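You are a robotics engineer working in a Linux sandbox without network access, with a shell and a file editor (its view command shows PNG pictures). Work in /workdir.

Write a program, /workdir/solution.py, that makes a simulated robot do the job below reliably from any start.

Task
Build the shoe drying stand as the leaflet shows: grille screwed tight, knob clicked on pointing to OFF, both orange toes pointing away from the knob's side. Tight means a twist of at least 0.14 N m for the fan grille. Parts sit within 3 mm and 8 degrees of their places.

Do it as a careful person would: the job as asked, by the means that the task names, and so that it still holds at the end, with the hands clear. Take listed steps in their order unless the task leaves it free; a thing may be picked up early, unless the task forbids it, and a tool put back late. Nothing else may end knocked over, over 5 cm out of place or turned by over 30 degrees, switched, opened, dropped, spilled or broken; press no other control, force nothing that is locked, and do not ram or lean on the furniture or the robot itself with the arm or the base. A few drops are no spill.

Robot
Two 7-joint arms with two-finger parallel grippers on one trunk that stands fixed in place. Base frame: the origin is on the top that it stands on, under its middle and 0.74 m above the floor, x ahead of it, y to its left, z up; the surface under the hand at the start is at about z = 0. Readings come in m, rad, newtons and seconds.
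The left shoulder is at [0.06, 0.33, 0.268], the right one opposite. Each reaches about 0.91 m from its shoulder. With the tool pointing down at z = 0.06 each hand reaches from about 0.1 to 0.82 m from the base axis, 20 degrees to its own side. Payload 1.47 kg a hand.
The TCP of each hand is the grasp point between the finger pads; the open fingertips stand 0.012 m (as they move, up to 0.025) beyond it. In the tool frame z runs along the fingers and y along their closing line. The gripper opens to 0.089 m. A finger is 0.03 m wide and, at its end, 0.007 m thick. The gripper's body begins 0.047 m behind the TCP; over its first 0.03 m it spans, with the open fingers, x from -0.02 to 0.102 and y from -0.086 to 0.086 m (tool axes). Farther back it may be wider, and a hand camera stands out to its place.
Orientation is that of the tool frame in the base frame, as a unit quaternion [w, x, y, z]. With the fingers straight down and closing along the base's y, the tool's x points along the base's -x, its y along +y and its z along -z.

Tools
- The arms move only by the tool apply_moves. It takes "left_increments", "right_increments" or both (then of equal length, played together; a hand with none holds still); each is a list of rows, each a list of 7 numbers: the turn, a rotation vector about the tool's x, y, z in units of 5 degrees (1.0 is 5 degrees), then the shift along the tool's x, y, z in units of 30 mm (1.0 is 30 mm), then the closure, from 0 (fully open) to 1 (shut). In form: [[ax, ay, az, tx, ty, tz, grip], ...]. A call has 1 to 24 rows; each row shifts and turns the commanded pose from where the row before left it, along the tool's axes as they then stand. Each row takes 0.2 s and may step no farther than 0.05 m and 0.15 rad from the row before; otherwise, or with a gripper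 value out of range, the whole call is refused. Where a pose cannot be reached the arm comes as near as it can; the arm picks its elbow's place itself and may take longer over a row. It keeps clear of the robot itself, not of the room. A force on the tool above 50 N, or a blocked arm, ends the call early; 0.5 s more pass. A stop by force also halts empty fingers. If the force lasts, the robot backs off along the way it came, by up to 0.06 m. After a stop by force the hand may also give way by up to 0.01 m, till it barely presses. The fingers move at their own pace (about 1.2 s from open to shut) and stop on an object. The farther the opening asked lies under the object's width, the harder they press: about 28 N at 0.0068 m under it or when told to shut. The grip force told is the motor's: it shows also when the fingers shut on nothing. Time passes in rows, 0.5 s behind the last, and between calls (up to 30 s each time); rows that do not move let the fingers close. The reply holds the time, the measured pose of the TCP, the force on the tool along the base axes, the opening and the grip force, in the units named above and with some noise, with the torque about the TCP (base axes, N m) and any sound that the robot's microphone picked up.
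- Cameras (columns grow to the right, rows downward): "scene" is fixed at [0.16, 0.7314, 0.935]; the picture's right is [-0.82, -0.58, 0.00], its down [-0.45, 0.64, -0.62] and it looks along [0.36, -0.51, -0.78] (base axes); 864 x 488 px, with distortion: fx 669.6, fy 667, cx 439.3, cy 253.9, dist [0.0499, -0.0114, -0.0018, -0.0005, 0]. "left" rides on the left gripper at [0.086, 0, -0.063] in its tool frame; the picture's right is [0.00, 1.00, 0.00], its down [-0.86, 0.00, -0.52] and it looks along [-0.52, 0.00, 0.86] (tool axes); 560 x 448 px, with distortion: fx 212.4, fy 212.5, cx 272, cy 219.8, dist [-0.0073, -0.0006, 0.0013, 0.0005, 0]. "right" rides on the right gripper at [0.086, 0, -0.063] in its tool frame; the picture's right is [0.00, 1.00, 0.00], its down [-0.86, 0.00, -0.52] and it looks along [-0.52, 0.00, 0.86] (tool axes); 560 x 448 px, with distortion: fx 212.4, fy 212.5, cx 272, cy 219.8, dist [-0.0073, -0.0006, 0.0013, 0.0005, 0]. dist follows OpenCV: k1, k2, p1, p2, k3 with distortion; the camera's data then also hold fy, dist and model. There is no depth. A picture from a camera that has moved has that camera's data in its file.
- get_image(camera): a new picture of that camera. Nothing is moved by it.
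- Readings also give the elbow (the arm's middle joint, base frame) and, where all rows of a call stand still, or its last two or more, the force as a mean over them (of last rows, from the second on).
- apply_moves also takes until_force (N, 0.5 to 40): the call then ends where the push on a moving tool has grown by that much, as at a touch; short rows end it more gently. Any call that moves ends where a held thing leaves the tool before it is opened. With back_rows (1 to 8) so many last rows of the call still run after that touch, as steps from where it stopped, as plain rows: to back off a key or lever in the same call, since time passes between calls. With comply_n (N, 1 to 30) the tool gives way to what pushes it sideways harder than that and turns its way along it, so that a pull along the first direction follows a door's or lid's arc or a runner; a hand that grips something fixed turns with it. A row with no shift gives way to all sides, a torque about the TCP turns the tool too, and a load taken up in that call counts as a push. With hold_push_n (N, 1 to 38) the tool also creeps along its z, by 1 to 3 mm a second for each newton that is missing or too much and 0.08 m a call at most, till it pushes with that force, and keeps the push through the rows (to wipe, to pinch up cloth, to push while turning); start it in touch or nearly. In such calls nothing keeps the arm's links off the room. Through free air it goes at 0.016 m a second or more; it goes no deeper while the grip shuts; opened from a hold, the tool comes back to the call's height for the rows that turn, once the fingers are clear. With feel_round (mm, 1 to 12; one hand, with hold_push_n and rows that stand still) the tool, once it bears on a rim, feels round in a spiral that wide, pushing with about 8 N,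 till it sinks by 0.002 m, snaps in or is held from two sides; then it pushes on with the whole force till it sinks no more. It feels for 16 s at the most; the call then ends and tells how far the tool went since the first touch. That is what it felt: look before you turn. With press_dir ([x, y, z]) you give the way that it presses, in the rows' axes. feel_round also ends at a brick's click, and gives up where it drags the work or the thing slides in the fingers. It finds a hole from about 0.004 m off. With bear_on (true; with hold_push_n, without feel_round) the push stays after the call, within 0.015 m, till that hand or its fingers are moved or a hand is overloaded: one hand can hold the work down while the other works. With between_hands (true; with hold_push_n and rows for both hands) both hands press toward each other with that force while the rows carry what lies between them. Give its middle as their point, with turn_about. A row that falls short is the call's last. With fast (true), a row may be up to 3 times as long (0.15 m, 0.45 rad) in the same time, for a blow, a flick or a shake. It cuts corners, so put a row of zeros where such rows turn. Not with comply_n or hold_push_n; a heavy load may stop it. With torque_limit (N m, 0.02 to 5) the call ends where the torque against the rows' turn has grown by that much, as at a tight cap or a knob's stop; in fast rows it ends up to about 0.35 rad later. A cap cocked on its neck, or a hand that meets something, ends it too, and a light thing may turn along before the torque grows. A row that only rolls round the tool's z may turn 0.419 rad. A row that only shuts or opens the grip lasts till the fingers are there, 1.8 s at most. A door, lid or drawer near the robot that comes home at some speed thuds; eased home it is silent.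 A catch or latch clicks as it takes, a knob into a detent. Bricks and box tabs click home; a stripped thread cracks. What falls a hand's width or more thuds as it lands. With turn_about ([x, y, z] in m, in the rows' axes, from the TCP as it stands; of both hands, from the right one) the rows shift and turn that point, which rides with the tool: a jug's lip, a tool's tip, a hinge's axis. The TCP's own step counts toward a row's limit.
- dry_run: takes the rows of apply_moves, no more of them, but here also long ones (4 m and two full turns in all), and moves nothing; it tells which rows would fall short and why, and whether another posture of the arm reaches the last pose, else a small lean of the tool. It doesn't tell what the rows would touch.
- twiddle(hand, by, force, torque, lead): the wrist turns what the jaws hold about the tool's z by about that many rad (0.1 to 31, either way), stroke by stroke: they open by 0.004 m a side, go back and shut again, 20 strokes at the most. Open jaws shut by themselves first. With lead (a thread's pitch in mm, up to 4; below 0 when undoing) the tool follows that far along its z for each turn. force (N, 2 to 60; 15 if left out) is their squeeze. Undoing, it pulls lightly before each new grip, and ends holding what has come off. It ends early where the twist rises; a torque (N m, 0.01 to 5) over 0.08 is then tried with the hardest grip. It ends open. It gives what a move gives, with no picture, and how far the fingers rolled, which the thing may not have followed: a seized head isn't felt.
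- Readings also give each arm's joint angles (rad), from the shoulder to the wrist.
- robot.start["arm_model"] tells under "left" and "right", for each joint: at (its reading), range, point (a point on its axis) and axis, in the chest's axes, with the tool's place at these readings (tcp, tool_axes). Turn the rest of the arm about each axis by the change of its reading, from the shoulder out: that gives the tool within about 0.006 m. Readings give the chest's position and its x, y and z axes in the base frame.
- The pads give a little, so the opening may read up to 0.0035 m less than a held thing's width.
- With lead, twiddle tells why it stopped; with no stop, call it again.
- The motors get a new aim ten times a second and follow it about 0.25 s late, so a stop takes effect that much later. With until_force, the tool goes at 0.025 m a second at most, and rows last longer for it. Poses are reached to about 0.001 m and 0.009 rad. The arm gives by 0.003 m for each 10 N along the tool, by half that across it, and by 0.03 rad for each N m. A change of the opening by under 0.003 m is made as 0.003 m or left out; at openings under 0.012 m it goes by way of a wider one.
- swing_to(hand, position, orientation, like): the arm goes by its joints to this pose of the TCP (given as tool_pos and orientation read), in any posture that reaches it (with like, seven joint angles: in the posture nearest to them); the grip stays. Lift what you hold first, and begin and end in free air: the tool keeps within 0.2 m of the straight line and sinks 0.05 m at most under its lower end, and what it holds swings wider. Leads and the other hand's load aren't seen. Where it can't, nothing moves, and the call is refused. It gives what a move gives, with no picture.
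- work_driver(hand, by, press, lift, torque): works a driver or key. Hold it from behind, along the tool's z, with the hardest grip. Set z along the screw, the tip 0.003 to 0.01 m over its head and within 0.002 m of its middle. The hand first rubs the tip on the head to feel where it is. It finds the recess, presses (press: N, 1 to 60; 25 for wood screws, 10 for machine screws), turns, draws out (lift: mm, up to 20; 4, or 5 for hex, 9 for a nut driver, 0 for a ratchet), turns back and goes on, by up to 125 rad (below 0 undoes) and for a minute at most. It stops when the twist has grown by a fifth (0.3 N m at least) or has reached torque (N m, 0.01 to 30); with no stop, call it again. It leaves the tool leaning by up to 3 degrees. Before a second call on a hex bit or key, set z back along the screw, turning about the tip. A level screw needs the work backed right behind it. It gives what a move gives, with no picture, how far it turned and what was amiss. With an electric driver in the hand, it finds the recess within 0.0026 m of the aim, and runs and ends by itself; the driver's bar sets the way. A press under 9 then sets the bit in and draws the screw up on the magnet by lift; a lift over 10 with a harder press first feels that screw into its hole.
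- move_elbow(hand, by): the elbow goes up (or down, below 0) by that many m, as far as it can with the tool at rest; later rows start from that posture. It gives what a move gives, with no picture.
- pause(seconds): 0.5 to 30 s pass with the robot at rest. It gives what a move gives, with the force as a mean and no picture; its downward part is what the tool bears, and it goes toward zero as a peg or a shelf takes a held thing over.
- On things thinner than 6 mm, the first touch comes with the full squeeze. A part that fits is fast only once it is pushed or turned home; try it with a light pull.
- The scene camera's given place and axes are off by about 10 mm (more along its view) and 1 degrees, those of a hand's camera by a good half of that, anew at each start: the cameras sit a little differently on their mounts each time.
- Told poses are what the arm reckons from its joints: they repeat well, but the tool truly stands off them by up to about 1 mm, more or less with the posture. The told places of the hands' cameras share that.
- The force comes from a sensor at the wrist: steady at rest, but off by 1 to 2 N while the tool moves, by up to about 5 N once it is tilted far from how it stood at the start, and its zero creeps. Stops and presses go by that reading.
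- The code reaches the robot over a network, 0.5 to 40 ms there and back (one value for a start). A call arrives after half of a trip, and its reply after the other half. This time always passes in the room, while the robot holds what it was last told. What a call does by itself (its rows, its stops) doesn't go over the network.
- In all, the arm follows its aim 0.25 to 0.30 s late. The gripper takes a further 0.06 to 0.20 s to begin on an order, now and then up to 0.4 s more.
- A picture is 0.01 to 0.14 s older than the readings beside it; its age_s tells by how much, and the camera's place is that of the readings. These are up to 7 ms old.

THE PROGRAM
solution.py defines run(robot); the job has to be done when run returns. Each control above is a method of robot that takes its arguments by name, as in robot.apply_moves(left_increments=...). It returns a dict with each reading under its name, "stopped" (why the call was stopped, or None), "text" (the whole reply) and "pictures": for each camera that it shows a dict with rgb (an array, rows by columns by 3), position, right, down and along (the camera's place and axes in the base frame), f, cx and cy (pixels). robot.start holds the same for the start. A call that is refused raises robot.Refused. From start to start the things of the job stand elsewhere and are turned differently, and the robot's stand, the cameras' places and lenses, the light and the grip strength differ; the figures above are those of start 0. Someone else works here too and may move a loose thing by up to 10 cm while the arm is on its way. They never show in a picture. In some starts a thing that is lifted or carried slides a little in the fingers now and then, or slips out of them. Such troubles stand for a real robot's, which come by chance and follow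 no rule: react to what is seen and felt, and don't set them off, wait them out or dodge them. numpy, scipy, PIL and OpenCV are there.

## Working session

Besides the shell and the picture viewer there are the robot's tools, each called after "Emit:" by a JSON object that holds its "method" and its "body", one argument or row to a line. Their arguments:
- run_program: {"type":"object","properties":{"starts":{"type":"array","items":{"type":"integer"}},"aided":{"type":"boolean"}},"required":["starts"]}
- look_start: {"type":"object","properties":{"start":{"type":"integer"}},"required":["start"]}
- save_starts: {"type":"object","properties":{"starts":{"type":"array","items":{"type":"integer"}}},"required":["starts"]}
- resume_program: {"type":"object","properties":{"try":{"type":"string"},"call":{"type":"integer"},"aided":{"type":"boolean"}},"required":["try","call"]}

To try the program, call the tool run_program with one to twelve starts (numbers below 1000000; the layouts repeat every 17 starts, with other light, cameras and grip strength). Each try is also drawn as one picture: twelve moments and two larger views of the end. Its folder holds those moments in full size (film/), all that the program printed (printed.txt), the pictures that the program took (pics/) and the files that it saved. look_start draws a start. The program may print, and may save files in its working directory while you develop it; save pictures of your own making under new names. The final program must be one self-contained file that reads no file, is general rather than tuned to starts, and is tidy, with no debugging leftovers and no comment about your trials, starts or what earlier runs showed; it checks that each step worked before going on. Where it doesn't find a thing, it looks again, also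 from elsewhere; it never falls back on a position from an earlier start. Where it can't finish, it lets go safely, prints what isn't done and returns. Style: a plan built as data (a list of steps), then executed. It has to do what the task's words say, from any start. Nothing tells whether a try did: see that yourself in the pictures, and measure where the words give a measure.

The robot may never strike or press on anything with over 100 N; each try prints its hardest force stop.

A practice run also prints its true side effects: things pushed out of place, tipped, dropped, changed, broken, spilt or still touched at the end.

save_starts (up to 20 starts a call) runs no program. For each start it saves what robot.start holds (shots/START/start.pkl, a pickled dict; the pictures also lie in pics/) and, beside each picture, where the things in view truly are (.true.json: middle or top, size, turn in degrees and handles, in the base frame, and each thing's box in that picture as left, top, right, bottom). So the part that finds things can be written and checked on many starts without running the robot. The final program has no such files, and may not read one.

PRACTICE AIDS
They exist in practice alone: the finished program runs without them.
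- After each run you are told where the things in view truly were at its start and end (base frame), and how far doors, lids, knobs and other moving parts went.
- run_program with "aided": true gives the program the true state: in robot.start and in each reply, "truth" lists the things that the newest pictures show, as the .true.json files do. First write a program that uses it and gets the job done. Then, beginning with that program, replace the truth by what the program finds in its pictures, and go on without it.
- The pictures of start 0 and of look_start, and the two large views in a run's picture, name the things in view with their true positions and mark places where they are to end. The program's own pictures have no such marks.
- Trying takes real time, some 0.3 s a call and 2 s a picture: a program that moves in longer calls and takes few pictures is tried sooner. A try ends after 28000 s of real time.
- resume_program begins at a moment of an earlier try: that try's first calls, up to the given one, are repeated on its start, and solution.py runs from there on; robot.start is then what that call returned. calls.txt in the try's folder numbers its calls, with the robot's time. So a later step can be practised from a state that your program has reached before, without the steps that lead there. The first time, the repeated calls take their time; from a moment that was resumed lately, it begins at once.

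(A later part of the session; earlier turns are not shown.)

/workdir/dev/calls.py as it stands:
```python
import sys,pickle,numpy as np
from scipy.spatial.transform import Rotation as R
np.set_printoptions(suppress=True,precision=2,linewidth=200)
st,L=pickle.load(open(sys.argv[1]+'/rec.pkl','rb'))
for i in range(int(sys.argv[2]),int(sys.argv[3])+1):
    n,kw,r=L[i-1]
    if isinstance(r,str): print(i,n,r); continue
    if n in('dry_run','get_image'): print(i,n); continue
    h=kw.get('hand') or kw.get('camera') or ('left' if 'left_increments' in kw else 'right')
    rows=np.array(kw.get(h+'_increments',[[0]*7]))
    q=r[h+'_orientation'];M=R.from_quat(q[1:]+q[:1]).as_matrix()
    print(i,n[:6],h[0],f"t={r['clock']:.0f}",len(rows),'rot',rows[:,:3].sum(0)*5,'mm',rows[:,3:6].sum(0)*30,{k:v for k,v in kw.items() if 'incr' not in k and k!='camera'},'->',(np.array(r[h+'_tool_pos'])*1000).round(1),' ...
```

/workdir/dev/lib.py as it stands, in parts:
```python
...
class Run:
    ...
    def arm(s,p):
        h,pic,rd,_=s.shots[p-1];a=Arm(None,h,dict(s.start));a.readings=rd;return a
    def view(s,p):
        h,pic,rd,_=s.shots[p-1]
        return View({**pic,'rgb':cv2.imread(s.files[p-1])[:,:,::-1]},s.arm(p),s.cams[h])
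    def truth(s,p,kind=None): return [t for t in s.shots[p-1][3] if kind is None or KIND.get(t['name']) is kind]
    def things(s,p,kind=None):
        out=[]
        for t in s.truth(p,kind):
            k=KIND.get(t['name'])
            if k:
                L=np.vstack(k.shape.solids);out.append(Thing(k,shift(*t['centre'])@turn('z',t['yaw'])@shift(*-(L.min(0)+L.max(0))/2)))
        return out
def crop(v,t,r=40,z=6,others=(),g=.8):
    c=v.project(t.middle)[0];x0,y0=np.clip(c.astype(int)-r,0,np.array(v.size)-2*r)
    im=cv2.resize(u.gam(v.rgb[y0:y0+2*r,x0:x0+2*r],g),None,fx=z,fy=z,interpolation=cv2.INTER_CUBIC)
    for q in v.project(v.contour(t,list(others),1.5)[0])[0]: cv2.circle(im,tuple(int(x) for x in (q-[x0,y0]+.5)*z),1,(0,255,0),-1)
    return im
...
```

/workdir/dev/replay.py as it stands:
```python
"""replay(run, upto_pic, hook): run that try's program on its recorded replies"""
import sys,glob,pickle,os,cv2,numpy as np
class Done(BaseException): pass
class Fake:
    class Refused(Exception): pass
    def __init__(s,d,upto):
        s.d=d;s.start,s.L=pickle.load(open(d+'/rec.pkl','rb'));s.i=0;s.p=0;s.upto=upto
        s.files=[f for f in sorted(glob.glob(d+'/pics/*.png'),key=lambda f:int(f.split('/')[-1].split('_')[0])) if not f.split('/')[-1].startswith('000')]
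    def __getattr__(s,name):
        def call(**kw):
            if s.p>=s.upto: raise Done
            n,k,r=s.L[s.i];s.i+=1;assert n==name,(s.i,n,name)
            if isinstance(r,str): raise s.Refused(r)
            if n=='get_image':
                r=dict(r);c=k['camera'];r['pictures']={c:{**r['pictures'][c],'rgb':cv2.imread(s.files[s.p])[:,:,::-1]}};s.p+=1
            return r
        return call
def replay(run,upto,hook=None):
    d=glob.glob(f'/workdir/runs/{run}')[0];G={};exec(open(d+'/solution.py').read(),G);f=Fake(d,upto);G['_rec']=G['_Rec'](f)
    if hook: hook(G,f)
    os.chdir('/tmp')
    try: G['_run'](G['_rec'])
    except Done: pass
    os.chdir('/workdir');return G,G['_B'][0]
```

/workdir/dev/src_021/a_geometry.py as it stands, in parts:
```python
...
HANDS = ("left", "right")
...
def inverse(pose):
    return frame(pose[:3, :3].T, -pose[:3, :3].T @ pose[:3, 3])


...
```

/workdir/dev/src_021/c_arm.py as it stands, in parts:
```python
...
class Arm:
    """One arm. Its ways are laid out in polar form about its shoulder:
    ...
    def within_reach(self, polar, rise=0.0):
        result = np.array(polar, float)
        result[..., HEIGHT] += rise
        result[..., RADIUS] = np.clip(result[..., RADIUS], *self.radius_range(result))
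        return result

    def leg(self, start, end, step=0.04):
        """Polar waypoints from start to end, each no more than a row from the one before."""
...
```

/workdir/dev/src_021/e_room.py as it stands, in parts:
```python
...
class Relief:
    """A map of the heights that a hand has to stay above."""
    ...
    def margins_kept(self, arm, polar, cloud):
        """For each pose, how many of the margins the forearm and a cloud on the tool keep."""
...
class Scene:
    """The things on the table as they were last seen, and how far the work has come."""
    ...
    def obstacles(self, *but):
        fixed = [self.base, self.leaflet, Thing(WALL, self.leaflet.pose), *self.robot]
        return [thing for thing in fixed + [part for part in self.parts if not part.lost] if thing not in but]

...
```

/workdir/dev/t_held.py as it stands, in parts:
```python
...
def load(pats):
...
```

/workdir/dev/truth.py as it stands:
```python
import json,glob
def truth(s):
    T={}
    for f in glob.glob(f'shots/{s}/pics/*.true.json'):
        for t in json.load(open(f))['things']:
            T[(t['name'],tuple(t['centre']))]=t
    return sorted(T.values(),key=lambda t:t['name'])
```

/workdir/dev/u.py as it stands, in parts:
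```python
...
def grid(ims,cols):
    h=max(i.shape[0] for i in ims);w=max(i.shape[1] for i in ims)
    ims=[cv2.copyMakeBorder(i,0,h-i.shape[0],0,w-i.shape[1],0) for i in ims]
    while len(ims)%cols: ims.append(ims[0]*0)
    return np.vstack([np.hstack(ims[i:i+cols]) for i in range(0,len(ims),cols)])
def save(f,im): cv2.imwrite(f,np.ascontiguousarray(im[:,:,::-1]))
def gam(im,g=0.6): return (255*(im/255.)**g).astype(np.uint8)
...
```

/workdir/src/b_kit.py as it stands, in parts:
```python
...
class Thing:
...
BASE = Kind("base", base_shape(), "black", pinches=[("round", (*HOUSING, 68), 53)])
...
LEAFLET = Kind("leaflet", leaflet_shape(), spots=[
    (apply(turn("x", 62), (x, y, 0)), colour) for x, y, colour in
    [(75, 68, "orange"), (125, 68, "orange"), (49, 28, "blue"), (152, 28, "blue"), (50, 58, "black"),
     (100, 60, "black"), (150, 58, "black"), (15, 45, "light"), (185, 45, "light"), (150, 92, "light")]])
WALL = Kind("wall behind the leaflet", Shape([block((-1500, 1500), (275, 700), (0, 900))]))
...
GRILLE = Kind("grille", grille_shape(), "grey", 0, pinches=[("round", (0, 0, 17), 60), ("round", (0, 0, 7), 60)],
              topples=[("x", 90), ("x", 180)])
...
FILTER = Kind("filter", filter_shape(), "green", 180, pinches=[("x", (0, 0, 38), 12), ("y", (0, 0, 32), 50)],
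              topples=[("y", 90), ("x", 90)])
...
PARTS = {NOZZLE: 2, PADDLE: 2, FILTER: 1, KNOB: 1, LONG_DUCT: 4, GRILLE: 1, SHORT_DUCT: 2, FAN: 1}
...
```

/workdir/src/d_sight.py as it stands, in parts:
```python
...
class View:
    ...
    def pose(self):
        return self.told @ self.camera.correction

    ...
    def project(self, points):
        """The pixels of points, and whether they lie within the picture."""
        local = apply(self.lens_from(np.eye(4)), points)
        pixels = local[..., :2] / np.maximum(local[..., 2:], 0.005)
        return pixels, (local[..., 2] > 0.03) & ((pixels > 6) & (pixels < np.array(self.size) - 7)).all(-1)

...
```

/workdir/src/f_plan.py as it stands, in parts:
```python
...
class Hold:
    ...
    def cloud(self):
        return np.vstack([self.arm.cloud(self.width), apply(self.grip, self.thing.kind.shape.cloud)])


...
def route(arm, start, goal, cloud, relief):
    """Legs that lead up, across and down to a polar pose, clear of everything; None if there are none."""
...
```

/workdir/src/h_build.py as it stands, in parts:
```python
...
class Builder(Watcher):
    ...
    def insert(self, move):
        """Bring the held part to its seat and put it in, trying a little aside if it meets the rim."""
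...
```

```bash
cd /workdir && for s in 1 2 4 6; do echo == $s; sed -n '/### DROP/,$p' runs/022_start$s/trace.txt | grep -E "DROP|TROUBLE|found|lost|TAKE|SETDOWN|INSERT|gauge |dry" | cut -c1-200 | uniq | head -22; done
```

```text
== 1
### DROP short duct at [0.098 0.043 0.229]
!!! TROUBLE #309 p60 injected
   U0 found short duct in base [0.047 0.282 0.017] tilt 90 sup 0.58 err=[ 0.9 -0.8  0.1] yaw=-0.2 tilt=90
TAKE #319 t=513.5 short duct left [  0.48 -17.44   0.06  -0.    -0.     3.59] cost 0.0
  INSERT short duct [  0.64 -30.38   0.19   0.05   0.34  29.02] home z=0.1902
    regauge p67 sup=0.60  err=[0.5 0.1 0.6] yaw=-0.0 tilt=0
    gauge short duct p68 -0.1 sup=0.86 err=[ 0.6 -1.1 -0.2] yaw=-0.3 tilt=0
!!! TROUBLE #342 p68 there is no way to take the short duct
== 2
### DROP filter at [0.153 0.038 0.171]
!!! TROUBLE #199 p42 injected
   U0 found nozzle in base [ 0.241 -0.03   0.029] tilt 0 sup 0.75 err=[-0.3  0.3  0.1] yaw=-0.1 tilt=0
   U0 found filter in base [ 0.19  -0.     0.006] tilt 90 sup 0.77 err=[-0.5 -0.6  0. ] yaw=-90.0 tilt=90
   U0 found long duct in base [0.215 0.058 0.048] tilt 0 sup 0.57 err=[-0.4 -0.4  0.4] yaw=-5.1 tilt=0
TAKE #209 t=340.0 nozzle right [  0.5    8.52   0.06  -9.77  -2.14 -77.61] cost 0.5
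  SETDOWN [  0.41  42.06   0.06  -2.12  -9.67 -12.05]
    regauge p49 sup=0.79  err=[-1.2 -1.2  0.4] yaw=-0.1 tilt=0
TAKE #229 t=382.2 long duct right [ 0.59  8.59  0.08 -0.   -0.   52.26] cost 0.0
  SETDOWN [ 0.45 57.73  0.08  0.24 -0.27  2.27]
    regauge p53 sup=0.72  err=[ 0.4 -0.6  0.4] yaw=-0.1 tilt=0
!!! TROUBLE #248 p54 there is no way to take the filter
== 4
### DROP knob at [-0.022 -0.091  0.149]
!!! TROUBLE #215 p47 injected
   U0 found knob in base [-0.012 -0.11   0.014] tilt 90 sup 0.67 err=[-0.6  0.4  0. ] yaw=-179.0 tilt=86
TAKE #225 t=374.9 knob right [  0.51  24.09   0.03   0.    -0.   119.87] cost 0.4
  SETDOWN [  0.48 -21.27   0.03  -0.     0.    -8.73]
    regauge p53 sup=0.49  err=[0.  0.5 0.8] yaw=-178.3 tilt=86
   U1 found knob in base [0.322 0.061 0.014] tilt 90 sup 0.70 err=[ 0.9 -0.6  0. ] yaw=-178.5 tilt=86
TAKE #252 t=434.7 knob right [  0.49 -21.42   0.03   4.22  29.7   -8.09] cost 0.8
  SETDOWN [  0.46 -23.66   0.02  -6.62 -59.63  -6.34]
    regauge p59 sup=0.52 SLID [ 0.7 -0.  -0.7  0.1 -2.8 -3.4] err=[-0.5  0.1  1.3] yaw=158.9 tilt=175
   U2 found knob in base [0.343 0.074 0.009] tilt 180 sup 0.80 err=[-0.2  0.2  0. ] yaw=13.1 tilt=180
TAKE #278 t=493.2 knob right [  0.47 -24.48   0.03  24.86 -54.61  24.48] cost 3.1
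  SETDOWN [  0.48 -25.29   0.03  -0.33  30.14  -5.53]
    regauge p65 sup=0.63  err=[ 0.8 -0.2  1.3] yaw=-0.2 tilt=90
   U3 found knob in base [0.355 0.053 0.014] tilt 90 sup 0.69 err=[ 0.2 -0.3  0. ] yaw=-1.0 tilt=86
TAKE #304 t=551.9 knob right [  0.44 -24.72   0.03  -5.5  -59.75  -5.26] cost 2.0
  SETDOWN [ 0.35 44.47  0.03 -8.03 28.9  15.53]
    regauge p71 sup=0.85 SLID [ 1.1 -0.   0.9 -0.  -4.6 -3.7] err=[ 0.4 -0.6  0.9] yaw=-19.0 tilt=4
   U4 found knob in base [ 0.082 -0.321  0.009] tilt 0 sup 0.81 err=[-0.2  0.1  0. ] yaw=-0.7 tilt=0
TAKE #332 t=613.1 knob right [  0.33  43.94   0.03  -0.     0.   -28.94] cost 0.0
  INSERT knob [   0.49   11.46    0.08    0.21   -0.1  -105.88] home z=0.0830
    regauge p78 sup=0.67  err=[-0.2  0.3  0.5] yaw=1.9 tilt=0
== 6
### DROP grille at [ 0.002 -0.078  0.146]
!!! TROUBLE #192 p42 injected
   U0 found grille in base [ 0.008 -0.229  0.011] tilt 180 sup 0.72 err=[-1.2  0.   0.1] yaw=0 tilt=180
TAKE #202 t=303.8 grille right [ 0.46 48.8   0.03  1.99 29.93 -3.8 ] cost 2.3
  SETDOWN [  0.48  -8.34   0.04   5.86 -59.83  11.1 ]
    regauge p48 sup=0.45  err=[0.2 0.  0.2] yaw=0 tilt=90
   U1 found grille in base [ 0.415 -0.028  0.03 ] tilt 90 sup 0.73 err=[-1.1  0.2  0.1] yaw=0 tilt=90
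TAKE #233 t=368.5 grille right [ 0.5  -7.71  0.04 -4.03 29.73  7.71] cost 0.4
  SETDOWN [  0.49 -10.88   0.02  -4.31 -59.85  -4.12]
    regauge p54 sup=0.33  err=[-0.9  0.6  2.1] yaw=0 tilt=1
!!! TROUBLE #257 p56 the right arm fell short
!!! TROUBLE #260 p57 the right arm fell short
   U2 found grille in base [ 0.443 -0.027  0.011] tilt 0 sup 0.74 err=[-0.8  0.2  0.1] yaw=0 tilt=0
TAKE #261 t=414.2 grille right [  0.5  -10.95   0.03  -0.     0.    -4.05] cost 0.0
!!! TROUBLE #262 p58 the right arm fell short
    dry right hand would fall short: row 6, 7, 8 (row 6: joint 1, 6 at its end (1 is at the shoulder); short by 0.172 m and 0.367 rad; ano
!!! TROUBLE #264 p58 the right arm would be in the robot's own way
TAKE #264 t=421.1 grille right [  0.5  -10.95   0.03  -0.     0.    -4.05] cost 0.0
!!! TROUBLE #265 p58 the right arm fell short
    dry right hand would fall short: row 6, 7, 8 (row 6: joint 1, 6 at its end (1 is at the shoulder); short by 0.169 m and 0.209 rad; ano
!!! TROUBLE #267 p58 the right arm would be in the robot's own way
TAKE #267 t=421.9 grille right [  0.5  -10.95   0.03  -0.     0.    -4.05] cost 0.0
```

```bash
cd /workdir && echo == 3; sed -n '/### DROP/,$p' runs/022_start3/trace.txt | grep -E "DROP|TROUBLE|found|lost|TAKE|SETDOWN|INSERT|gauge |dry|SURVEY|refit base" | cut -c1-150 | head -70; echo == 7; grep -n -B14 -A14 "stopped in row 2" runs/022_start7/trace.txt | cut -c1-200;  sed -n '/### DROP/,$p' runs/022_start7/trace.txt | grep -E "DROP|TROUBLE|found|lost|TAKE|SETDOWN|INSERT|gauge |dry" | cut -c1-150 | head -50
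```

```text
== 3
### DROP fan wheel at [-0.116 -0.031  0.167]
!!! TROUBLE #53 p16 injected
   U0 found fan wheel in base [-0.187 -0.038  0.027] tilt 46 sup 0.57 err=[-0.4  1.2  0.3] yaw=0 tilt=47
TAKE #66 t=113.0 fan wheel left [  0.4  -10.7    0.05 -29.53  -5.27 -79.88] cost 0.9
  SETDOWN [  0.37 -63.42   0.05  -0.41  16.36   1.43]
    regauge p22 sup=0.54  err=[-0.1  0.7  0.9] yaw=0 tilt=0
   U1 found fan wheel in base [ 0.051 -0.265  0.017] tilt 0 sup 0.61 err=[-0.5  0.6  0.1] yaw=0 tilt=0
TAKE #94 t=167.1 fan wheel left [  0.37 -63.39   0.05  -0.    -0.     3.39] cost 0.0
  INSERT fan wheel [  0.49 -34.99   0.1    0.04   0.25 -13.01] home z=0.0999
### DROP fan wheel at [ 0.    -0.031  0.166]
!!! TROUBLE #109 p28 injected
   U2 still lost fan wheel
SURVEY
   U3 still lost fan wheel
   U4 still lost fan wheel
   U5 still lost fan wheel
!!! TROUBLE #203 p61 no free way for the left arm
   U6 still lost fan wheel
   U7 found grille in base [-0.306 -0.045  0.011] tilt 0 sup 0.70 err=[-0.  -0.1  0.1] yaw=0 tilt=0
   U7 still lost fan wheel
   U8 still lost fan wheel
   U9 found paddle in base [-0.394  0.062  0.04 ] tilt 0 sup 0.53 err=[ 1.   5.4 -0. ] yaw=-1.5 tilt=0
   U9 still lost fan wheel
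   U10 still lost fan wheel
   U11 found paddle in base [0.185 0.129 0.04 ] tilt 0 sup 0.59 err=[-0.6 -3.6 -0. ] yaw=-1.2 tilt=0
   U11 found paddle in base [-0.389  0.06   0.04 ] tilt 0 sup 0.78 err=[-1.  -0.2 -0. ] yaw=-0.1 tilt=0
   U11 found grille in base [-0.305 -0.046  0.011] tilt 0 sup 0.57 err=[-1.1 -0.6  0.1] yaw=0 tilt=0
   U11 still lost fan wheel
   U12 still lost fan wheel
   U13 still lost fan wheel
      refit base p94 n2 0.26/81 err=[-2.6 -3.8 -0. ] yaw=-0.3 tilt=0
      refit base p94 n2 0.26/81 err=[-2.6 -3.8 -0. ] yaw=-0.3 tilt=0
   U14 still lost base
   U14 still lost fan wheel
!!! TROUBLE #280 p94 the base is not to be seen
SURVEY
   U15 found nozzle in base [0.189 0.231 0.029] tilt 0 sup 0.68 err=[1.4 1.3 0.1] yaw=0.2 tilt=0
   U15 found grille in base [-0.309 -0.045  0.011] tilt 0 sup 0.35 err=[0.7 3.7 0.1] yaw=0 tilt=0
   U15 still lost fan wheel
!!! TROUBLE #335 p112 no free way for the left arm
!!! TROUBLE #339 p114 no free way for the left arm
!!! TROUBLE #340 p115 no free way for the left arm
   U16 found paddle in base [-0.391  0.062  0.04 ] tilt 0 sup 0.66 err=[ 3.1  1.8 -0. ] yaw=-2.0 tilt=0
   U16 still lost fan wheel
!!! TROUBLE #341 p116 no free way for the left arm
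   U17 still lost fan wheel
   U18 still lost fan wheel
   U19 found paddle in base [-0.39   0.062  0.04 ] tilt 0 sup 0.80 err=[ 0.4 -0.1 -0. ] yaw=-0.0 tilt=0
   U19 still lost fan wheel
   U20 still lost fan wheel
   U21 found paddle in base [-0.394  0.062  0.04 ] tilt 0 sup 0.53 err=[ 1.   4.8 -0. ] yaw=-1.7 tilt=0
   U21 still lost fan wheel
   U22 still lost fan wheel
      refit base p144 n3 0.19/87 err=[ 6.1  1.2 -0. ] yaw=0.7 tilt=0
   U23 found paddle in base [-0.389  0.061  0.04 ] tilt 0 sup 0.78 err=[-1.2  0.5 -0. ] yaw=0.1 tilt=0
   U23 still lost fan wheel
   U24 still lost fan wheel
   U25 still lost fan wheel
      refit base p156 n2 0.17/77 err=[-2.9 -4.2 -0.3] yaw=-0.2 tilt=0
      refit base p156 n2 0.17/77 err=[-2.9 -4.2 -0.3] yaw=-0.2 tilt=0
   U26 found base in base [0.    0.    0.039] tilt 0 sup 0.46 err=[-3.6 -4.7 -0. ] yaw=-0.1 tilt=0
   U26 still lost fan wheel
!!! TROUBLE #445 p156 the fan wheel is not to be seen
SURVEY
   U27 found paddle in base [-0.392  0.063  0.04 ] tilt 0 sup 0.60 err=[ 2.3  2.6 -0. ] yaw=0.5 tilt=0
   U27 still lost fan wheel
   U28 still lost fan wheel
   U29 still lost fan wheel
!!! TROUBLE #521 p182 no free way for the right arm
!!! TROUBLE #525 p184 no free way for the right arm
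== 7
13-TAKE #77 t=128.2 fan wheel right [ 0.68 33.    0.05 -0.    0.   -3.  ] cost 0.3
14-    held p24 w=0.0131 err=[-0.5 -0.1  0.1] yaw=0 tilt=0 grip [-0.2  0.2 47.8]
15-  INSERT fan wheel [ 0.43  9.92  0.1  -0.24 -0.1  11.39] home z=0.0998
16-    regauge p25 sup=0.45  err=[-0.6 -0.1  0.4] yaw=0 tilt=0
17-    #95 r {'hold_push_n': 14, 'comply_n': 2} z=0.0998 F=[-1.7, 0.3, 14.2] M=[0.04, 0.06, 0.02] w=0.0131
18-    gauge fan wheel p26 1.4 sup=0.87 err=[ 0.7 -0.1  1.5] yaw=0 tilt=0
19-TAKE #99 t=158.2 grille right [  0.49  61.75   0.03  -0.     0.   -31.75] cost 0.3
20-    held p28 w=0.0589 err=[-0.6 -0.2  0.1] yaw=0 tilt=0 grip [-0.4  0.4 28.4]
21-  INSERT grille [0.43 9.82 0.1  0.02 0.11 2.6 ] home z=0.0994
22-    regauge p29 sup=0.16  err=[-0.7 -0.4  4.5] yaw=0 tilt=0
23-    #117 r {'until_force': 6} z=0.1111 F=[-0.8, 0.5, 0.3] M=[-0.02, 0.03, 0.0] w=0.0592 force
24-    #118 r {'hold_push_n': 6, 'comply_n': 3, 'torque_limit': 0.22} z=0.1096 F=[-2.2, 0.3, 4.6] M=[-0.05, 0.08, 0.03] w=0.0592
25-    #119 r {'hold_push_n': 2, 'comply_n': 2} z=0.1095 F=[2.6, -0.8, 2.2] M=[-0.03, -0.03, -0.03] w=0.0592
26-    #123 r {'until_force': 6} z=0.1168 F=[-1.0, 3.3, -7.7] M=[-0.24, 0.12, -0.03] w=0.0592 force
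27:!!! TROUBLE #123 p29 the right arm stopped in row 2 (right hand): the force on the tool changed by as much as was asked
28-  SETDOWN [ 0.44 60.57  0.03  0.03  0.11 -1.49]
29-!!! TROUBLE #125 p29 the right arm fell short
30-  SETDOWN [ 0.44 60.57  0.03  0.03  0.11 -1.49]
31-    regauge p30 sup=0.25 SLID [-0.3  0.   9.2  0.   1.  -0. ] err=[ 0.4 -1.8 -1.9] yaw=0 tilt=10
32-    #131 r {'until_force': 3} z=0.039 F=[0.2, -0.2, 0.5] M=[0.0, 0.04, 0.0] w=0.0592 force
33-TAKE #134 t=201.5 grille right [ 0.43 60.69  0.03 -0.    0.   -0.69] cost 0.1
34-    held p33 w=0.0589 err=[ 0.3 -0.9  0.1] yaw=0 tilt=0 grip [ 0.   0.5 28.2]
35-  INSERT grille [  0.43   9.77   0.1   -0.06   0.15 -84.69] home z=0.0992
36-    regauge p34 sup=0.68  err=[-0.2  0.3 -0. ] yaw=0 tilt=0
37-      refit base p34 n1 0.02/588 err=[-27.2   5.1  -0. ] yaw=-32.6 tilt=0
38-      refit base p34 n1 0.01/396 err=[-27.2   5.1  -0. ] yaw=-32.6 tilt=0
39-      refit base p34 n1 0.04/517 err=[17.8 81.9 -0. ] yaw=-32.6 tilt=0
40-      refit base p34 n1 0.04/276 err=[17.8 81.9 -0. ] yaw=-32.6 tilt=0
41-!!! TROUBLE #149 p34 the base is not where it was
### DROP filter at [ 0.077 -0.247  0.17 ]
!!! TROUBLE #326 p72 injected
   U1 found nozzle in base [-0.009 -0.201  0.029] tilt 0 sup 0.78 err=[0.3 0.1 0.1] yaw=-0.1 tilt=0
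   U1 found paddle in base [ 0.292 -0.084  0.04 ] tilt 0 sup 0.84 err=[-1.2 -0.3 -0. ] yaw=-0.9 tilt=0
   U1 found filter in base [ 0.123 -0.257  0.006] tilt 90 sup 0.83 err=[0.3 0.4 0. ] yaw=-67.8 tilt=90
   U1 found long duct in base [ 0.254 -0.254  0.048] tilt 0 sup 0.73 err=[-0.2 -0.2  0.4] yaw=-1.6 tilt=0
TAKE #336 t=556.0 filter left [  0.54 -34.97   0.03 -27.27 -12.5  114.62] cost 2.7
  SETDOWN [  0.43 -23.08   0.04  -7.23 -59.56  -6.92]
    regauge p78 sup=0.77  err=[ 1.2 -2.9  4.6] yaw=-0.7 tilt=179
   U2 found filter in base [ 0.217 -0.373  0.023] tilt 0 sup 0.71 err=[-0.1 -0.4  0. ] yaw=0.3 tilt=180
TAKE #370 t=629.9 filter right [ 0.64 49.39  0.05 -0.   -0.   10.87] cost 0.0
  INSERT filter [ 0.51  5.41  0.1   0.16  0.2  55.65] home z=0.1046
    regauge p85 sup=0.68  err=[-0.7 -1.6 -0.5] yaw=0.1 tilt=179
    gauge filter p86 0.7 sup=0.84 err=[ 0.5 -0.8  0.7] yaw=0.3 tilt=179
TAKE #395 t=677.9 long duct left [  0.42 -39.19   0.08  -0.    -0.     3.54] cost 0.0
  INSERT front long duct [  0.61 -57.27   0.14  -0.08  -0.24  28.48] home z=0.1353
### DROP front long duct at [ 0.154 -0.107  0.202]
!!! TROUBLE #411 p88 injected
   U3 found paddle in base [ 0.207 -0.204  0.04 ] tilt 0 sup 0.74 err=[-0.6 -0.2 -0. ] yaw=-0.3 tilt=0
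   U3 found long duct in base [ 0.156 -0.109  0.017] tilt 90 sup 0.64 err=[0.1 0.2 0.1] yaw=-44.9 tilt=90
TAKE #424 t=733.1 long duct left [  0.67 -11.74   0.08  -0.     0.   -43.36] cost 0.1
  INSERT front long duct [  0.61 -57.2    0.13  -0.25   0.03  28.37] home z=0.1344
    regauge p95 sup=0.46  err=[-1.3 -0.2  0.2] yaw=0.3 tilt=0
    gauge front long duct p96 -0.0 sup=0.82 err=[-0.8 -0.8  0.4] yaw=0.6 tilt=0
TAKE #448 t=783.3 long duct right [  0.35  70.74   0.08  -0.     0.   -11.17] cost 0.1
  INSERT rear long duct [  0.45  -2.24   0.13  -0.16  -0.38 -26.79] home z=0.1346
    regauge p99 sup=0.47  err=[-0.5 -0.3 -0.1] yaw=-0.2 tilt=0
    gauge rear long duct p100 -0.1 sup=0.78 err=[-0.6 -0.8  0.3] yaw=-0.5 tilt=0
TAKE #476 t=830.7 long duct right [  0.24 -23.59   0.08  -0.     0.   -23.09] cost 0.3
  INSERT front long duct [ 0.56  2.7   0.13 -0.21  0.15 58.44] home z=0.1350
### DROP front long duct at [0.001 0.158 0.262]
!!! TROUBLE #489 p102 injected
   U4 found long duct in base [0.012 0.202 0.017] tilt 90 sup 0.71 err=[ 0.6 -0.2  0.1] yaw=0.5 tilt=90
TAKE #499 t=863.9 long duct right [  0.31 -18.78   0.03  11.61  27.66 -22.77] cost 2.6
  SETDOWN [  0.56  57.31   0.02 -27.52 -53.31 -27.31]
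    regauge p108 sup=0.81 SLID [-0.   0.  -1.8 -0.  -0.   0. ] err=[-0.4 -1.1  0.1] yaw=0.1 tilt=1
!!! TROUBLE #516 p108 no free way for the right arm
!!! TROUBLE #516 p108 no free way for the right arm
!!! TROUBLE #516 p108 no free way for the right arm
!!! TROUBLE #516 p108 no free way for the right arm
!!! TROUBLE #516 p108 no free way for the right arm
!!! TROUBLE #516 p108 no free way for the right arm
!!! TROUBLE #516 p108 no free way for the right arm
!!! TROUBLE #516 p108 no free way for the right arm
!!! TROUBLE #516 p108 no free way for the right arm
!!! TROUBLE #516 p108 no free way for the right arm
```

```bash
cd /workdir && python dev/calls.py runs/022_start7 114 128 | cut -c1-215; python dev/calls.py runs/022_start7 510 517 | cut -c1-215; cat > dev/t2.py <<'E'
import sys;sys.path.insert(0,'dev')
from lib import *
R=Run('022_start7');ims=[]
g=inverse(R.arm(28).pose)@R.things(28,GRILLE)[0].pose
for p in (28,29,30):
    v=R.view(p);t=Thing(GRILLE,R.arm(p).pose@g);ims.append(crop(v,t,90,2));print(p,[(x['centre'],x['tilt']) for x in R.truth(p,GRILLE)],t.middle*1000)
for p in (78,85,86):
    v=R.view(p);t=R.things(p,FILTER)[0];c=v.project(t.middle)[0];x0,y0=np.clip(c.astype(int)-60,0,np.array(v.size)-120)
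    ims.append(cv2.resize(u.gam(v.rgb[y0:y0+120,x0:x0+120],.7),None,fx=3,fy=3,interpolation=cv2.INTER_CUBIC))
u.save('dev/o.png',u.grid(ims,3))
E
python dev/t2.py
```

```text
114 get_image
115 apply_ r t=176 2 rot [-0.11  0.1  -0.2 ] mm [ 0.48  0.84 12.4 ] {'until_force': 6} -> [ 484.1 -256.2  118.6] z [ 0.1 -0.1] yaw -167.8 F [0.0, 0.0, -0.1] w 0.0592 elb  
116 apply_ r t=177 1 rot [ 0.16 -0.21 -0.2 ] mm [0.1  0.42 8.2 ] {'until_force': 6} -> [ 484.1 -256.4  111.1] z [-0.4  0.1] yaw -167.3 F [-3.7, 0.8, 3.3] w 0.0592 elb  
117 apply_ r t=178 4 rot [-0.12  0.22  0.37] mm [0.18 0.25 6.7 ] {'until_force': 6} -> [ 484.1 -256.3  111.1] z [-0.2  0.1] yaw -167.3 F [-0.8, 0.5, 0.3] w 0.0592 elb  stopped in row 3 (right hand):
118 apply_ r t=180 8 rot [ 0  0 80] mm [0 0 0] {'hold_push_n': 6, 'comply_n': 3, 'torque_limit': 0.22} -> [ 483.7 -256.5  109.6] z [ 0. -0.] yaw 112.2 F [-2.2, 0.3, 4.6] w 0.0592 elb  
119 apply_ r t=182 5 rot [0. 0. 0.] mm [0. 0. 0.] {'hold_push_n': 2, 'comply_n': 2} -> [ 483.6 -256.5  109.5] z [ 0.3 -0. ] yaw 112.2 F [2.6, -0.8, 2.2] w 0.0592 elb  
120 apply_ r t=182 1 rot [-0. -0.  0.] mm [  0.03  -0.05 -11.9 ] {} -> [ 478.6 -256.7  111.3] z [0.1 0.1] yaw 112.3 F [-0.3, 0.1, -18.4] w 0.0592 elb  
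121 apply_ r t=183 1 rot [0.13 0.19 0.09] mm [  1.7   -4.72 -10.09] {} -> [ 485.4 -257.2  124. ] z [0.4 0.4] yaw 112.3 F [0.1, -0.1, -19.4] w 0.0592 elb  
122 apply_ r t=186 12 rot [ -0.56  -0.26 -80.04] mm [-2.15  1.02  5.59] {'until_force': 6} -> [ 484.6 -256.3  120.3] z [-0.3 -0.5] yaw -167.8 F [-1.0, 1.5, -14.4] w 0.0592 elb  
123 apply_ r t=187 2 rot [ 0.45  0.28 -0.2 ] mm [-1.8   0.18  9.91] {'until_force': 6} -> [ 486.1 -252.8  116.8] z [ 0.6 -1.3] yaw -166.9 F [-1.0, 3.3, -7.7] w 0.0592 elb  stopped in row 2 (right hand):
124 apply_ r t=189 2 rot [ 0. -0. -0.] mm [  0.1    0.5  -19.99] {} -> [ 488.8 -254.3  143.8] z [ 1.  -0.9] yaw -167.2 F [0.0, -0.6, -0.6] w 0.0592 elb  
125 apply_ r t=191 1 rot [-0.29 -0.49 -0.36] mm [-2.4  -2.2   6.93] {} -> [ 482.3 -253.1  130.7] z [-0.1 -1.3] yaw -166.6 F [0.1, 0.0, -0.1] w 0.0592 elb  
126 apply_ r t=192 2 rot [ 0.  0. -0.] mm [ -0.13   0.43 -19.99] {} -> [ 481.9 -253.1  150.2] z [-0.1 -1.3] yaw -166.6 F [0.1, -0.1, -0.1] w 0.0592 elb  
127 apply_ r t=195 10 rot [  1.07   0.74 -45.63] mm [  -1.55 -379.36   -4.39] {} -> [277.5  51.4 150.8] z [-0.1 -0.1] yaw -121.2 F [0.3, 0.0, 0.0] w 0.0592 elb  
128 apply_ r t=196 3 rot [-0.03 -0.01 -0.25] mm [-1.87 -1.79 87.41] {} -> [275.3  50.8  63.6] z [-0.2  0. ] yaw -121.2 F [0.2, 0.3, 0.1] w 0.0592 elb  
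510 apply_ r t=894 17 rot [ 16.56  91.11 -60.57] mm [ -29.98 -629.31  -43.71] {} -> [363.5 143.8 176.5] z [42.9 24.9] yaw -149.6 F [1.5, -2.4, -1.7] w 0.0339 elb  
511 apply_ r t=895 3 rot [-0.1  0.1  0.2] mm [-102.12    0.3    59.7 ] {} -> [364.2 143.4  58. ] z [43.  24.9] yaw -149.8 F [0.4, -2.0, -1.9] w 0.0339 elb  
512 get_image
513 apply_ r t=897 3 rot [-0.09 -0.09  0.08] mm [-23.1   -0.32  15.3 ] {'until_force': 6} -> [365.7 144.5  30.2] z [43.1 24.6] yaw -150.3 F [0.4, -2.2, -1.9] w 0.0339 elb  
514 apply_ r t=898 6 rot [ 0.26  0.07 -0.14] mm [-10.31  -0.11   5.84] {'until_force': 3} -> [365.6 144.7  25.2] z [43.1 24.6] yaw -150.3 F [0.6, -2.3, -0.8] w 0.0339 elb  stopped in row 5 (right hand):
515 apply_ r t=899 1 rot [0. 0. 0.] mm [0. 0. 0.] {} -> [365.6 144.6  25.2] z [42.9 25. ] yaw -149.7 F [0.5, -1.9, -1.4] w 0.048 elb  
516 apply_ r t=902 7 rot [ 0. -0.  0.] mm [107.34   0.12 -61.93] {} -> [365.8 144.2 148.8] z [42.9 25. ] yaw -149.7 F [0.8, -1.8, -1.2] w 0.048 elb  
28 [([0.293, 0.1, 0.011], 0)] [293.   100.    11.05]
29 [([0.484, -0.256, 0.109], 0)] [ 483.92 -256.38  113.45]
30 [([0.275, 0.052, 0.039], 10)] [275.82  50.68  46.25]Traceback (most recent call last):
  File "/workdir/dev/calls.py", line 6, in <module>
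    n,kw,r=L[i-1]
           ~^^^^^
IndexError: list index out of range
```

View /workdir/dev/o.png

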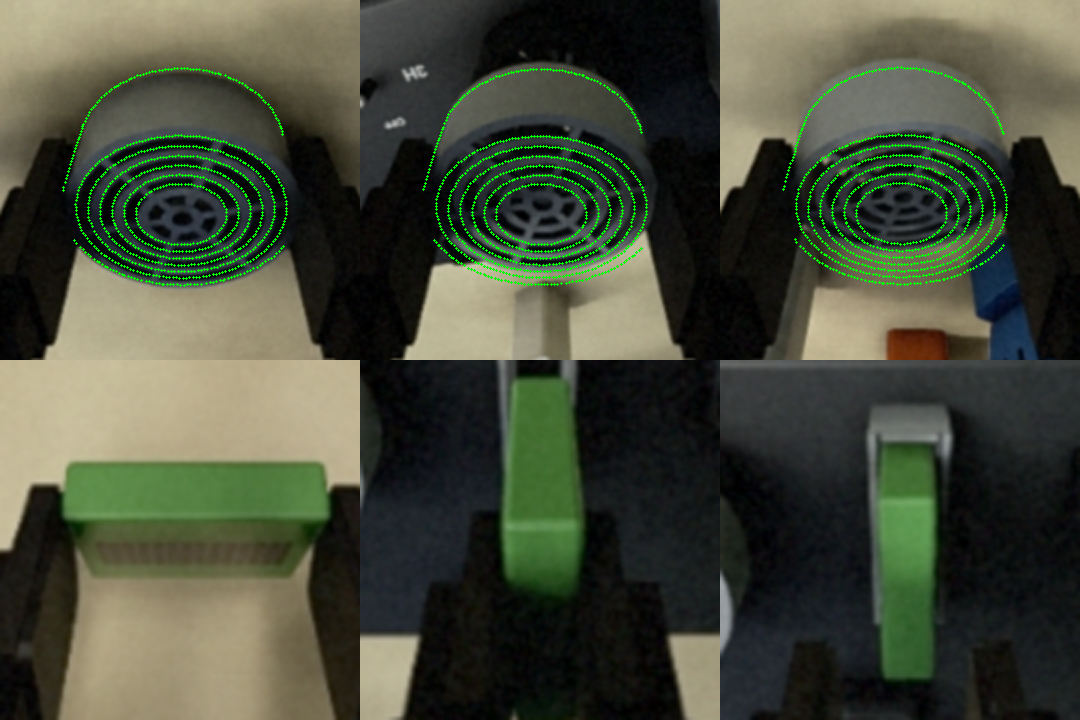

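```bash
cd /workdir && cat > dev/t2.py <<'E'
import sys;sys.path.insert(0,'dev')
from lib import *
R=Run('022_start7');arm=R.arm(108);arm.readings={**arm.readings,**R.L[515][2]};arm.readings['pictures']=R.start['pictures']
U=pickle.load(open(R.d+'/updates.pkl','rb'))[-1];K={k.name:k for k in [BASE,LEAFLET,*PARTS]}
T=[Thing(K[n],p) for (n,_,_),(p,l) in zip(U['before'],U['after'])]
arms=[Arm(None,h,dict(R.start)) for h in HANDS];sc=Scene(arms);T+=sc.robot+[Thing(WALL,T[1].pose)]
start=arm.here;goal=np.array([.3,-65,.36,0,0,np.clip(start[5],-120,120)]);print(start,arm.joints);cloud=arm.cloud(arm.opening)
for t in T:
    rel=Relief([t]);r=route(arm,start,goal,cloud,rel)
    if r is None:
        print(t.kind.name,t.middle,rel.margins_kept(arm,np.array([start,goal]),cloud))
        for h in (.2,.3,.4):
            up,over=arm.within_reach(np.array([start,goal]),h-np.array([start[2],goal[2]]));w=np.vstack([arm.leg(start,up),arm.leg(up,over)]);print(rel.margins_kept(arm,w,cloud))
E
python dev/t2.py; python dev/calls.py runs/022_start6 248 262 | cut -c1-235;  python - <<'E'
import pickle
s,L=pickle.load(open('/workdir/runs/022_start6/rec.pkl','rb'))
for i in range(243,262):
    n,k,r=L[i]
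    if isinstance(r,dict) and 'right_joint angles' in r: print(i+1,r['right_joint angles'])
print(s['arm_model']['right']['range'])
E
```

```text
[  0.56  57.19   0.15 -27.25 -53.48 -26.94] [0.253, 0.295, 0.895, 2.307, -2.098, 0.75, 2.34]
248 apply_ r t=397 7 rot [0.19 0.17 0.12] mm [-11.1   -0.6    6.54] {'until_force': 3} -> [ 540.6 -422.    24.3] z [ 47.7 -13. ] yaw 165.3 F [-0.4, 1.1, 0.7] w 0.0597 elb  stopped in row 6 (right hand):
249 apply_ r t=398 1 rot [0. 0. 0.] mm [0. 0. 0.] {} -> [ 540.  -422.8   24.8] z [ 48.  -12.7] yaw 165.1 F [-0.2, 1.0, -0.3] w 0.0736 elb  
250 apply_ r t=399 3 rot [-0. -0. -0.] mm [ 40.03  -0.05 -23.11] {} -> [ 539.9 -422.2   70.5] z [ 47.9 -12.7] yaw 165.1 F [-0.4, 0.8, -0.4] w 0.0736 elb  
251 apply_ r t=400 4 rot [-0. -0. -0.] mm [112.04  -0.12 -64.95] {} -> [ 539.9 -422.6  199.6] z [ 48.1 -12.6] yaw 165.2 F [-0.2, 1.2, -0.4] w 0.0736 elb  
252 apply_ r t=406 21 rot [-43.55 -19.98 131.09] mm [ 2.35 -6.62  4.63] {} -> [ 549.8 -424.4  200.4] z [-0.2  0.3] yaw 33.8 F [0.3, 0.3, -0.2] w 0.0736 elb  
253 get_image
254 apply_ r t=409 13 rot [  0.24   0.23 -90.26] mm [0.15 0.23 0.  ] {} -> [ 549.6 -424.4  200.7] z [ 0. -0.] yaw 124.3 F [0.1, 0.0, -0.1] w 0.0736 elb  
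255 get_image
256 apply_ r t=412 13 rot [ -0.     0.   -89.78] mm [-0.06  0.1   0.  ] {} -> [ 549.  -424.3  199.5] z [0.1 0. ] yaw -156.1 F [-0.1, 0.1, 0.0] w 0.0736 elb  
257 apply_ r t=413 2 rot [  0.03  -0.11 -10.18] mm [ 0.37  0.4  -1.2 ] {} -> [ 547.9 -423.8  199.3] z [ 0.5 -0.2] yaw -155.6 F [-0.1, 0.4, 0.0] w 0.0736 elb  
258 get_image
259 apply_ r t=414 14 rot [  0.5    0.08 -99.71] mm [-0.1   1.54 -0.69] {} -> [ 547.1 -422.5  199.3] z [ 0.5 -0.2] yaw -154.9 F [0.2, -0.1, 0.0] w 0.0736 elb  
260 apply_ r t=414 15 rot [  0.64   0.1  -99.01] mm [-0.98  2.58 -0.69] {} -> [ 546.3 -422.   198.7] z [ 1.  -0.2] yaw -154.3 F [0.0, 0.1, 0.1] w 0.0736 elb  
261 get_image
262 apply_ r t=421 5 rot [ 0. -0.  0.] mm [   2.51    2.06 -181.27] {} -> [ 544.  -420.8  209.3] z [ 1.  -0.2] yaw -154.3 F [0.0, -0.1, -0.2] w 0.0736 elb  
244 [0.824, 0.374, -1.023, 2.787, -0.098, -0.89, 0.382]
245 [0.583, 0.867, -0.733, 2.653, -0.023, -1.203, 0.628]
247 [0.55, 0.958, -0.681, 2.611, 0.016, -1.237, 0.641]
248 [0.543, 0.981, -0.665, 2.599, 0.03, -1.244, 0.644]
249 [0.534, 0.988, -0.665, 2.597, 0.021, -1.26, 0.646]
250 [0.586, 0.796, -0.752, 2.683, -0.052, -1.173, 0.588]
251 [1.091, 0.073, -1.22, 2.808, 0.115, -0.733, 0.038]
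252 [2.478, -0.845, -2.162, 1.208, 2.468, -1.417, -0.351]
254 [2.382, -0.981, -1.866, 1.248, 2.222, -1.518, -1.789]
256 [2.337, -1.15, -1.604, 1.288, 1.984, -1.655, -3.063]
257 [2.325, -1.145, -1.599, 1.314, 1.983, -1.644, -3.061]
259 [2.323, -1.145, -1.595, 1.319, 1.983, -1.644, -3.068]
260 [2.311, -1.161, -1.569, 1.346, 1.958, -1.649, -3.056]
262 [2.311, -1.147, -1.555, 1.339, 1.967, -1.667, -3.056]
[[-3.05433, 3.05433], [-2.02458, 2.05949], [-3.05433, 3.05433], [-0.05236, 3.15905], [-3.05433, 3.05433], [-1.65806, 3.10669], [-3.05433, 3.05433]]
```

```bash
cd /workdir && cat > dev/t2.py <<'E'
import sys;sys.path.insert(0,'dev')
from lib import *
from replay import replay,Done
def hook(G,f):
    rt=G['route']
    def r(arm,start,goal,cloud,rel):
        x=rt(arm,start,goal,cloud,rel)
        if x is None and f.p>=108:
            B=G['_B'][0];print(start,goal,rel.margins_kept(arm,np.array([start,goal]),cloud))
            for t in B.scene.obstacles():
                if rt(arm,start,goal,cloud,G['Relief']([t])) is None: print(t.kind.name,t.middle)
            for h in (.2,.3,.4):
                up,over=arm.within_reach(np.array([start,goal]),h-np.array([start[2],goal[2]]));w=np.vstack([arm.leg(start,up),arm.leg(up,over)]);print(rel.margins_kept(arm,w,cloud))
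            raise Done
        return x
    G['route']=r
replay('022_start7',200,hook)
E
python dev/t2.py 2>&1 | tail -8 | cut -c1-200
```

```text
Trouble at 'set the grille on the housing': the base is not where it was
drop filter: Trouble at 'put the filter in its slot': injected
drop front long duct: Trouble at 'put the long ducts on the base': injected
drop front long duct: Trouble at 'put the long ducts on the base': injected
[  0.56  57.19   0.15 -27.25 -53.48 -26.94] [  0.3  -65.     0.36   0.     0.   -26.94] [5 5]
[5 5 5 5 5 5 5 5 5 5 5 5 5 5 5 5 5 5 5 4 2 1 2 4 5 5 5]
[5 5 5 5 5 5 5 5 5 5 5 5 5 5 5 5 5 5 5 5 5 4 2 1 2 4 5 5 5]
[5 5 5 5 5 5 5 5 5 5 5 5 5 5 5 5 5 5 5 5 5 5 5 5 4 2 1 2 4 5 5 5]
```

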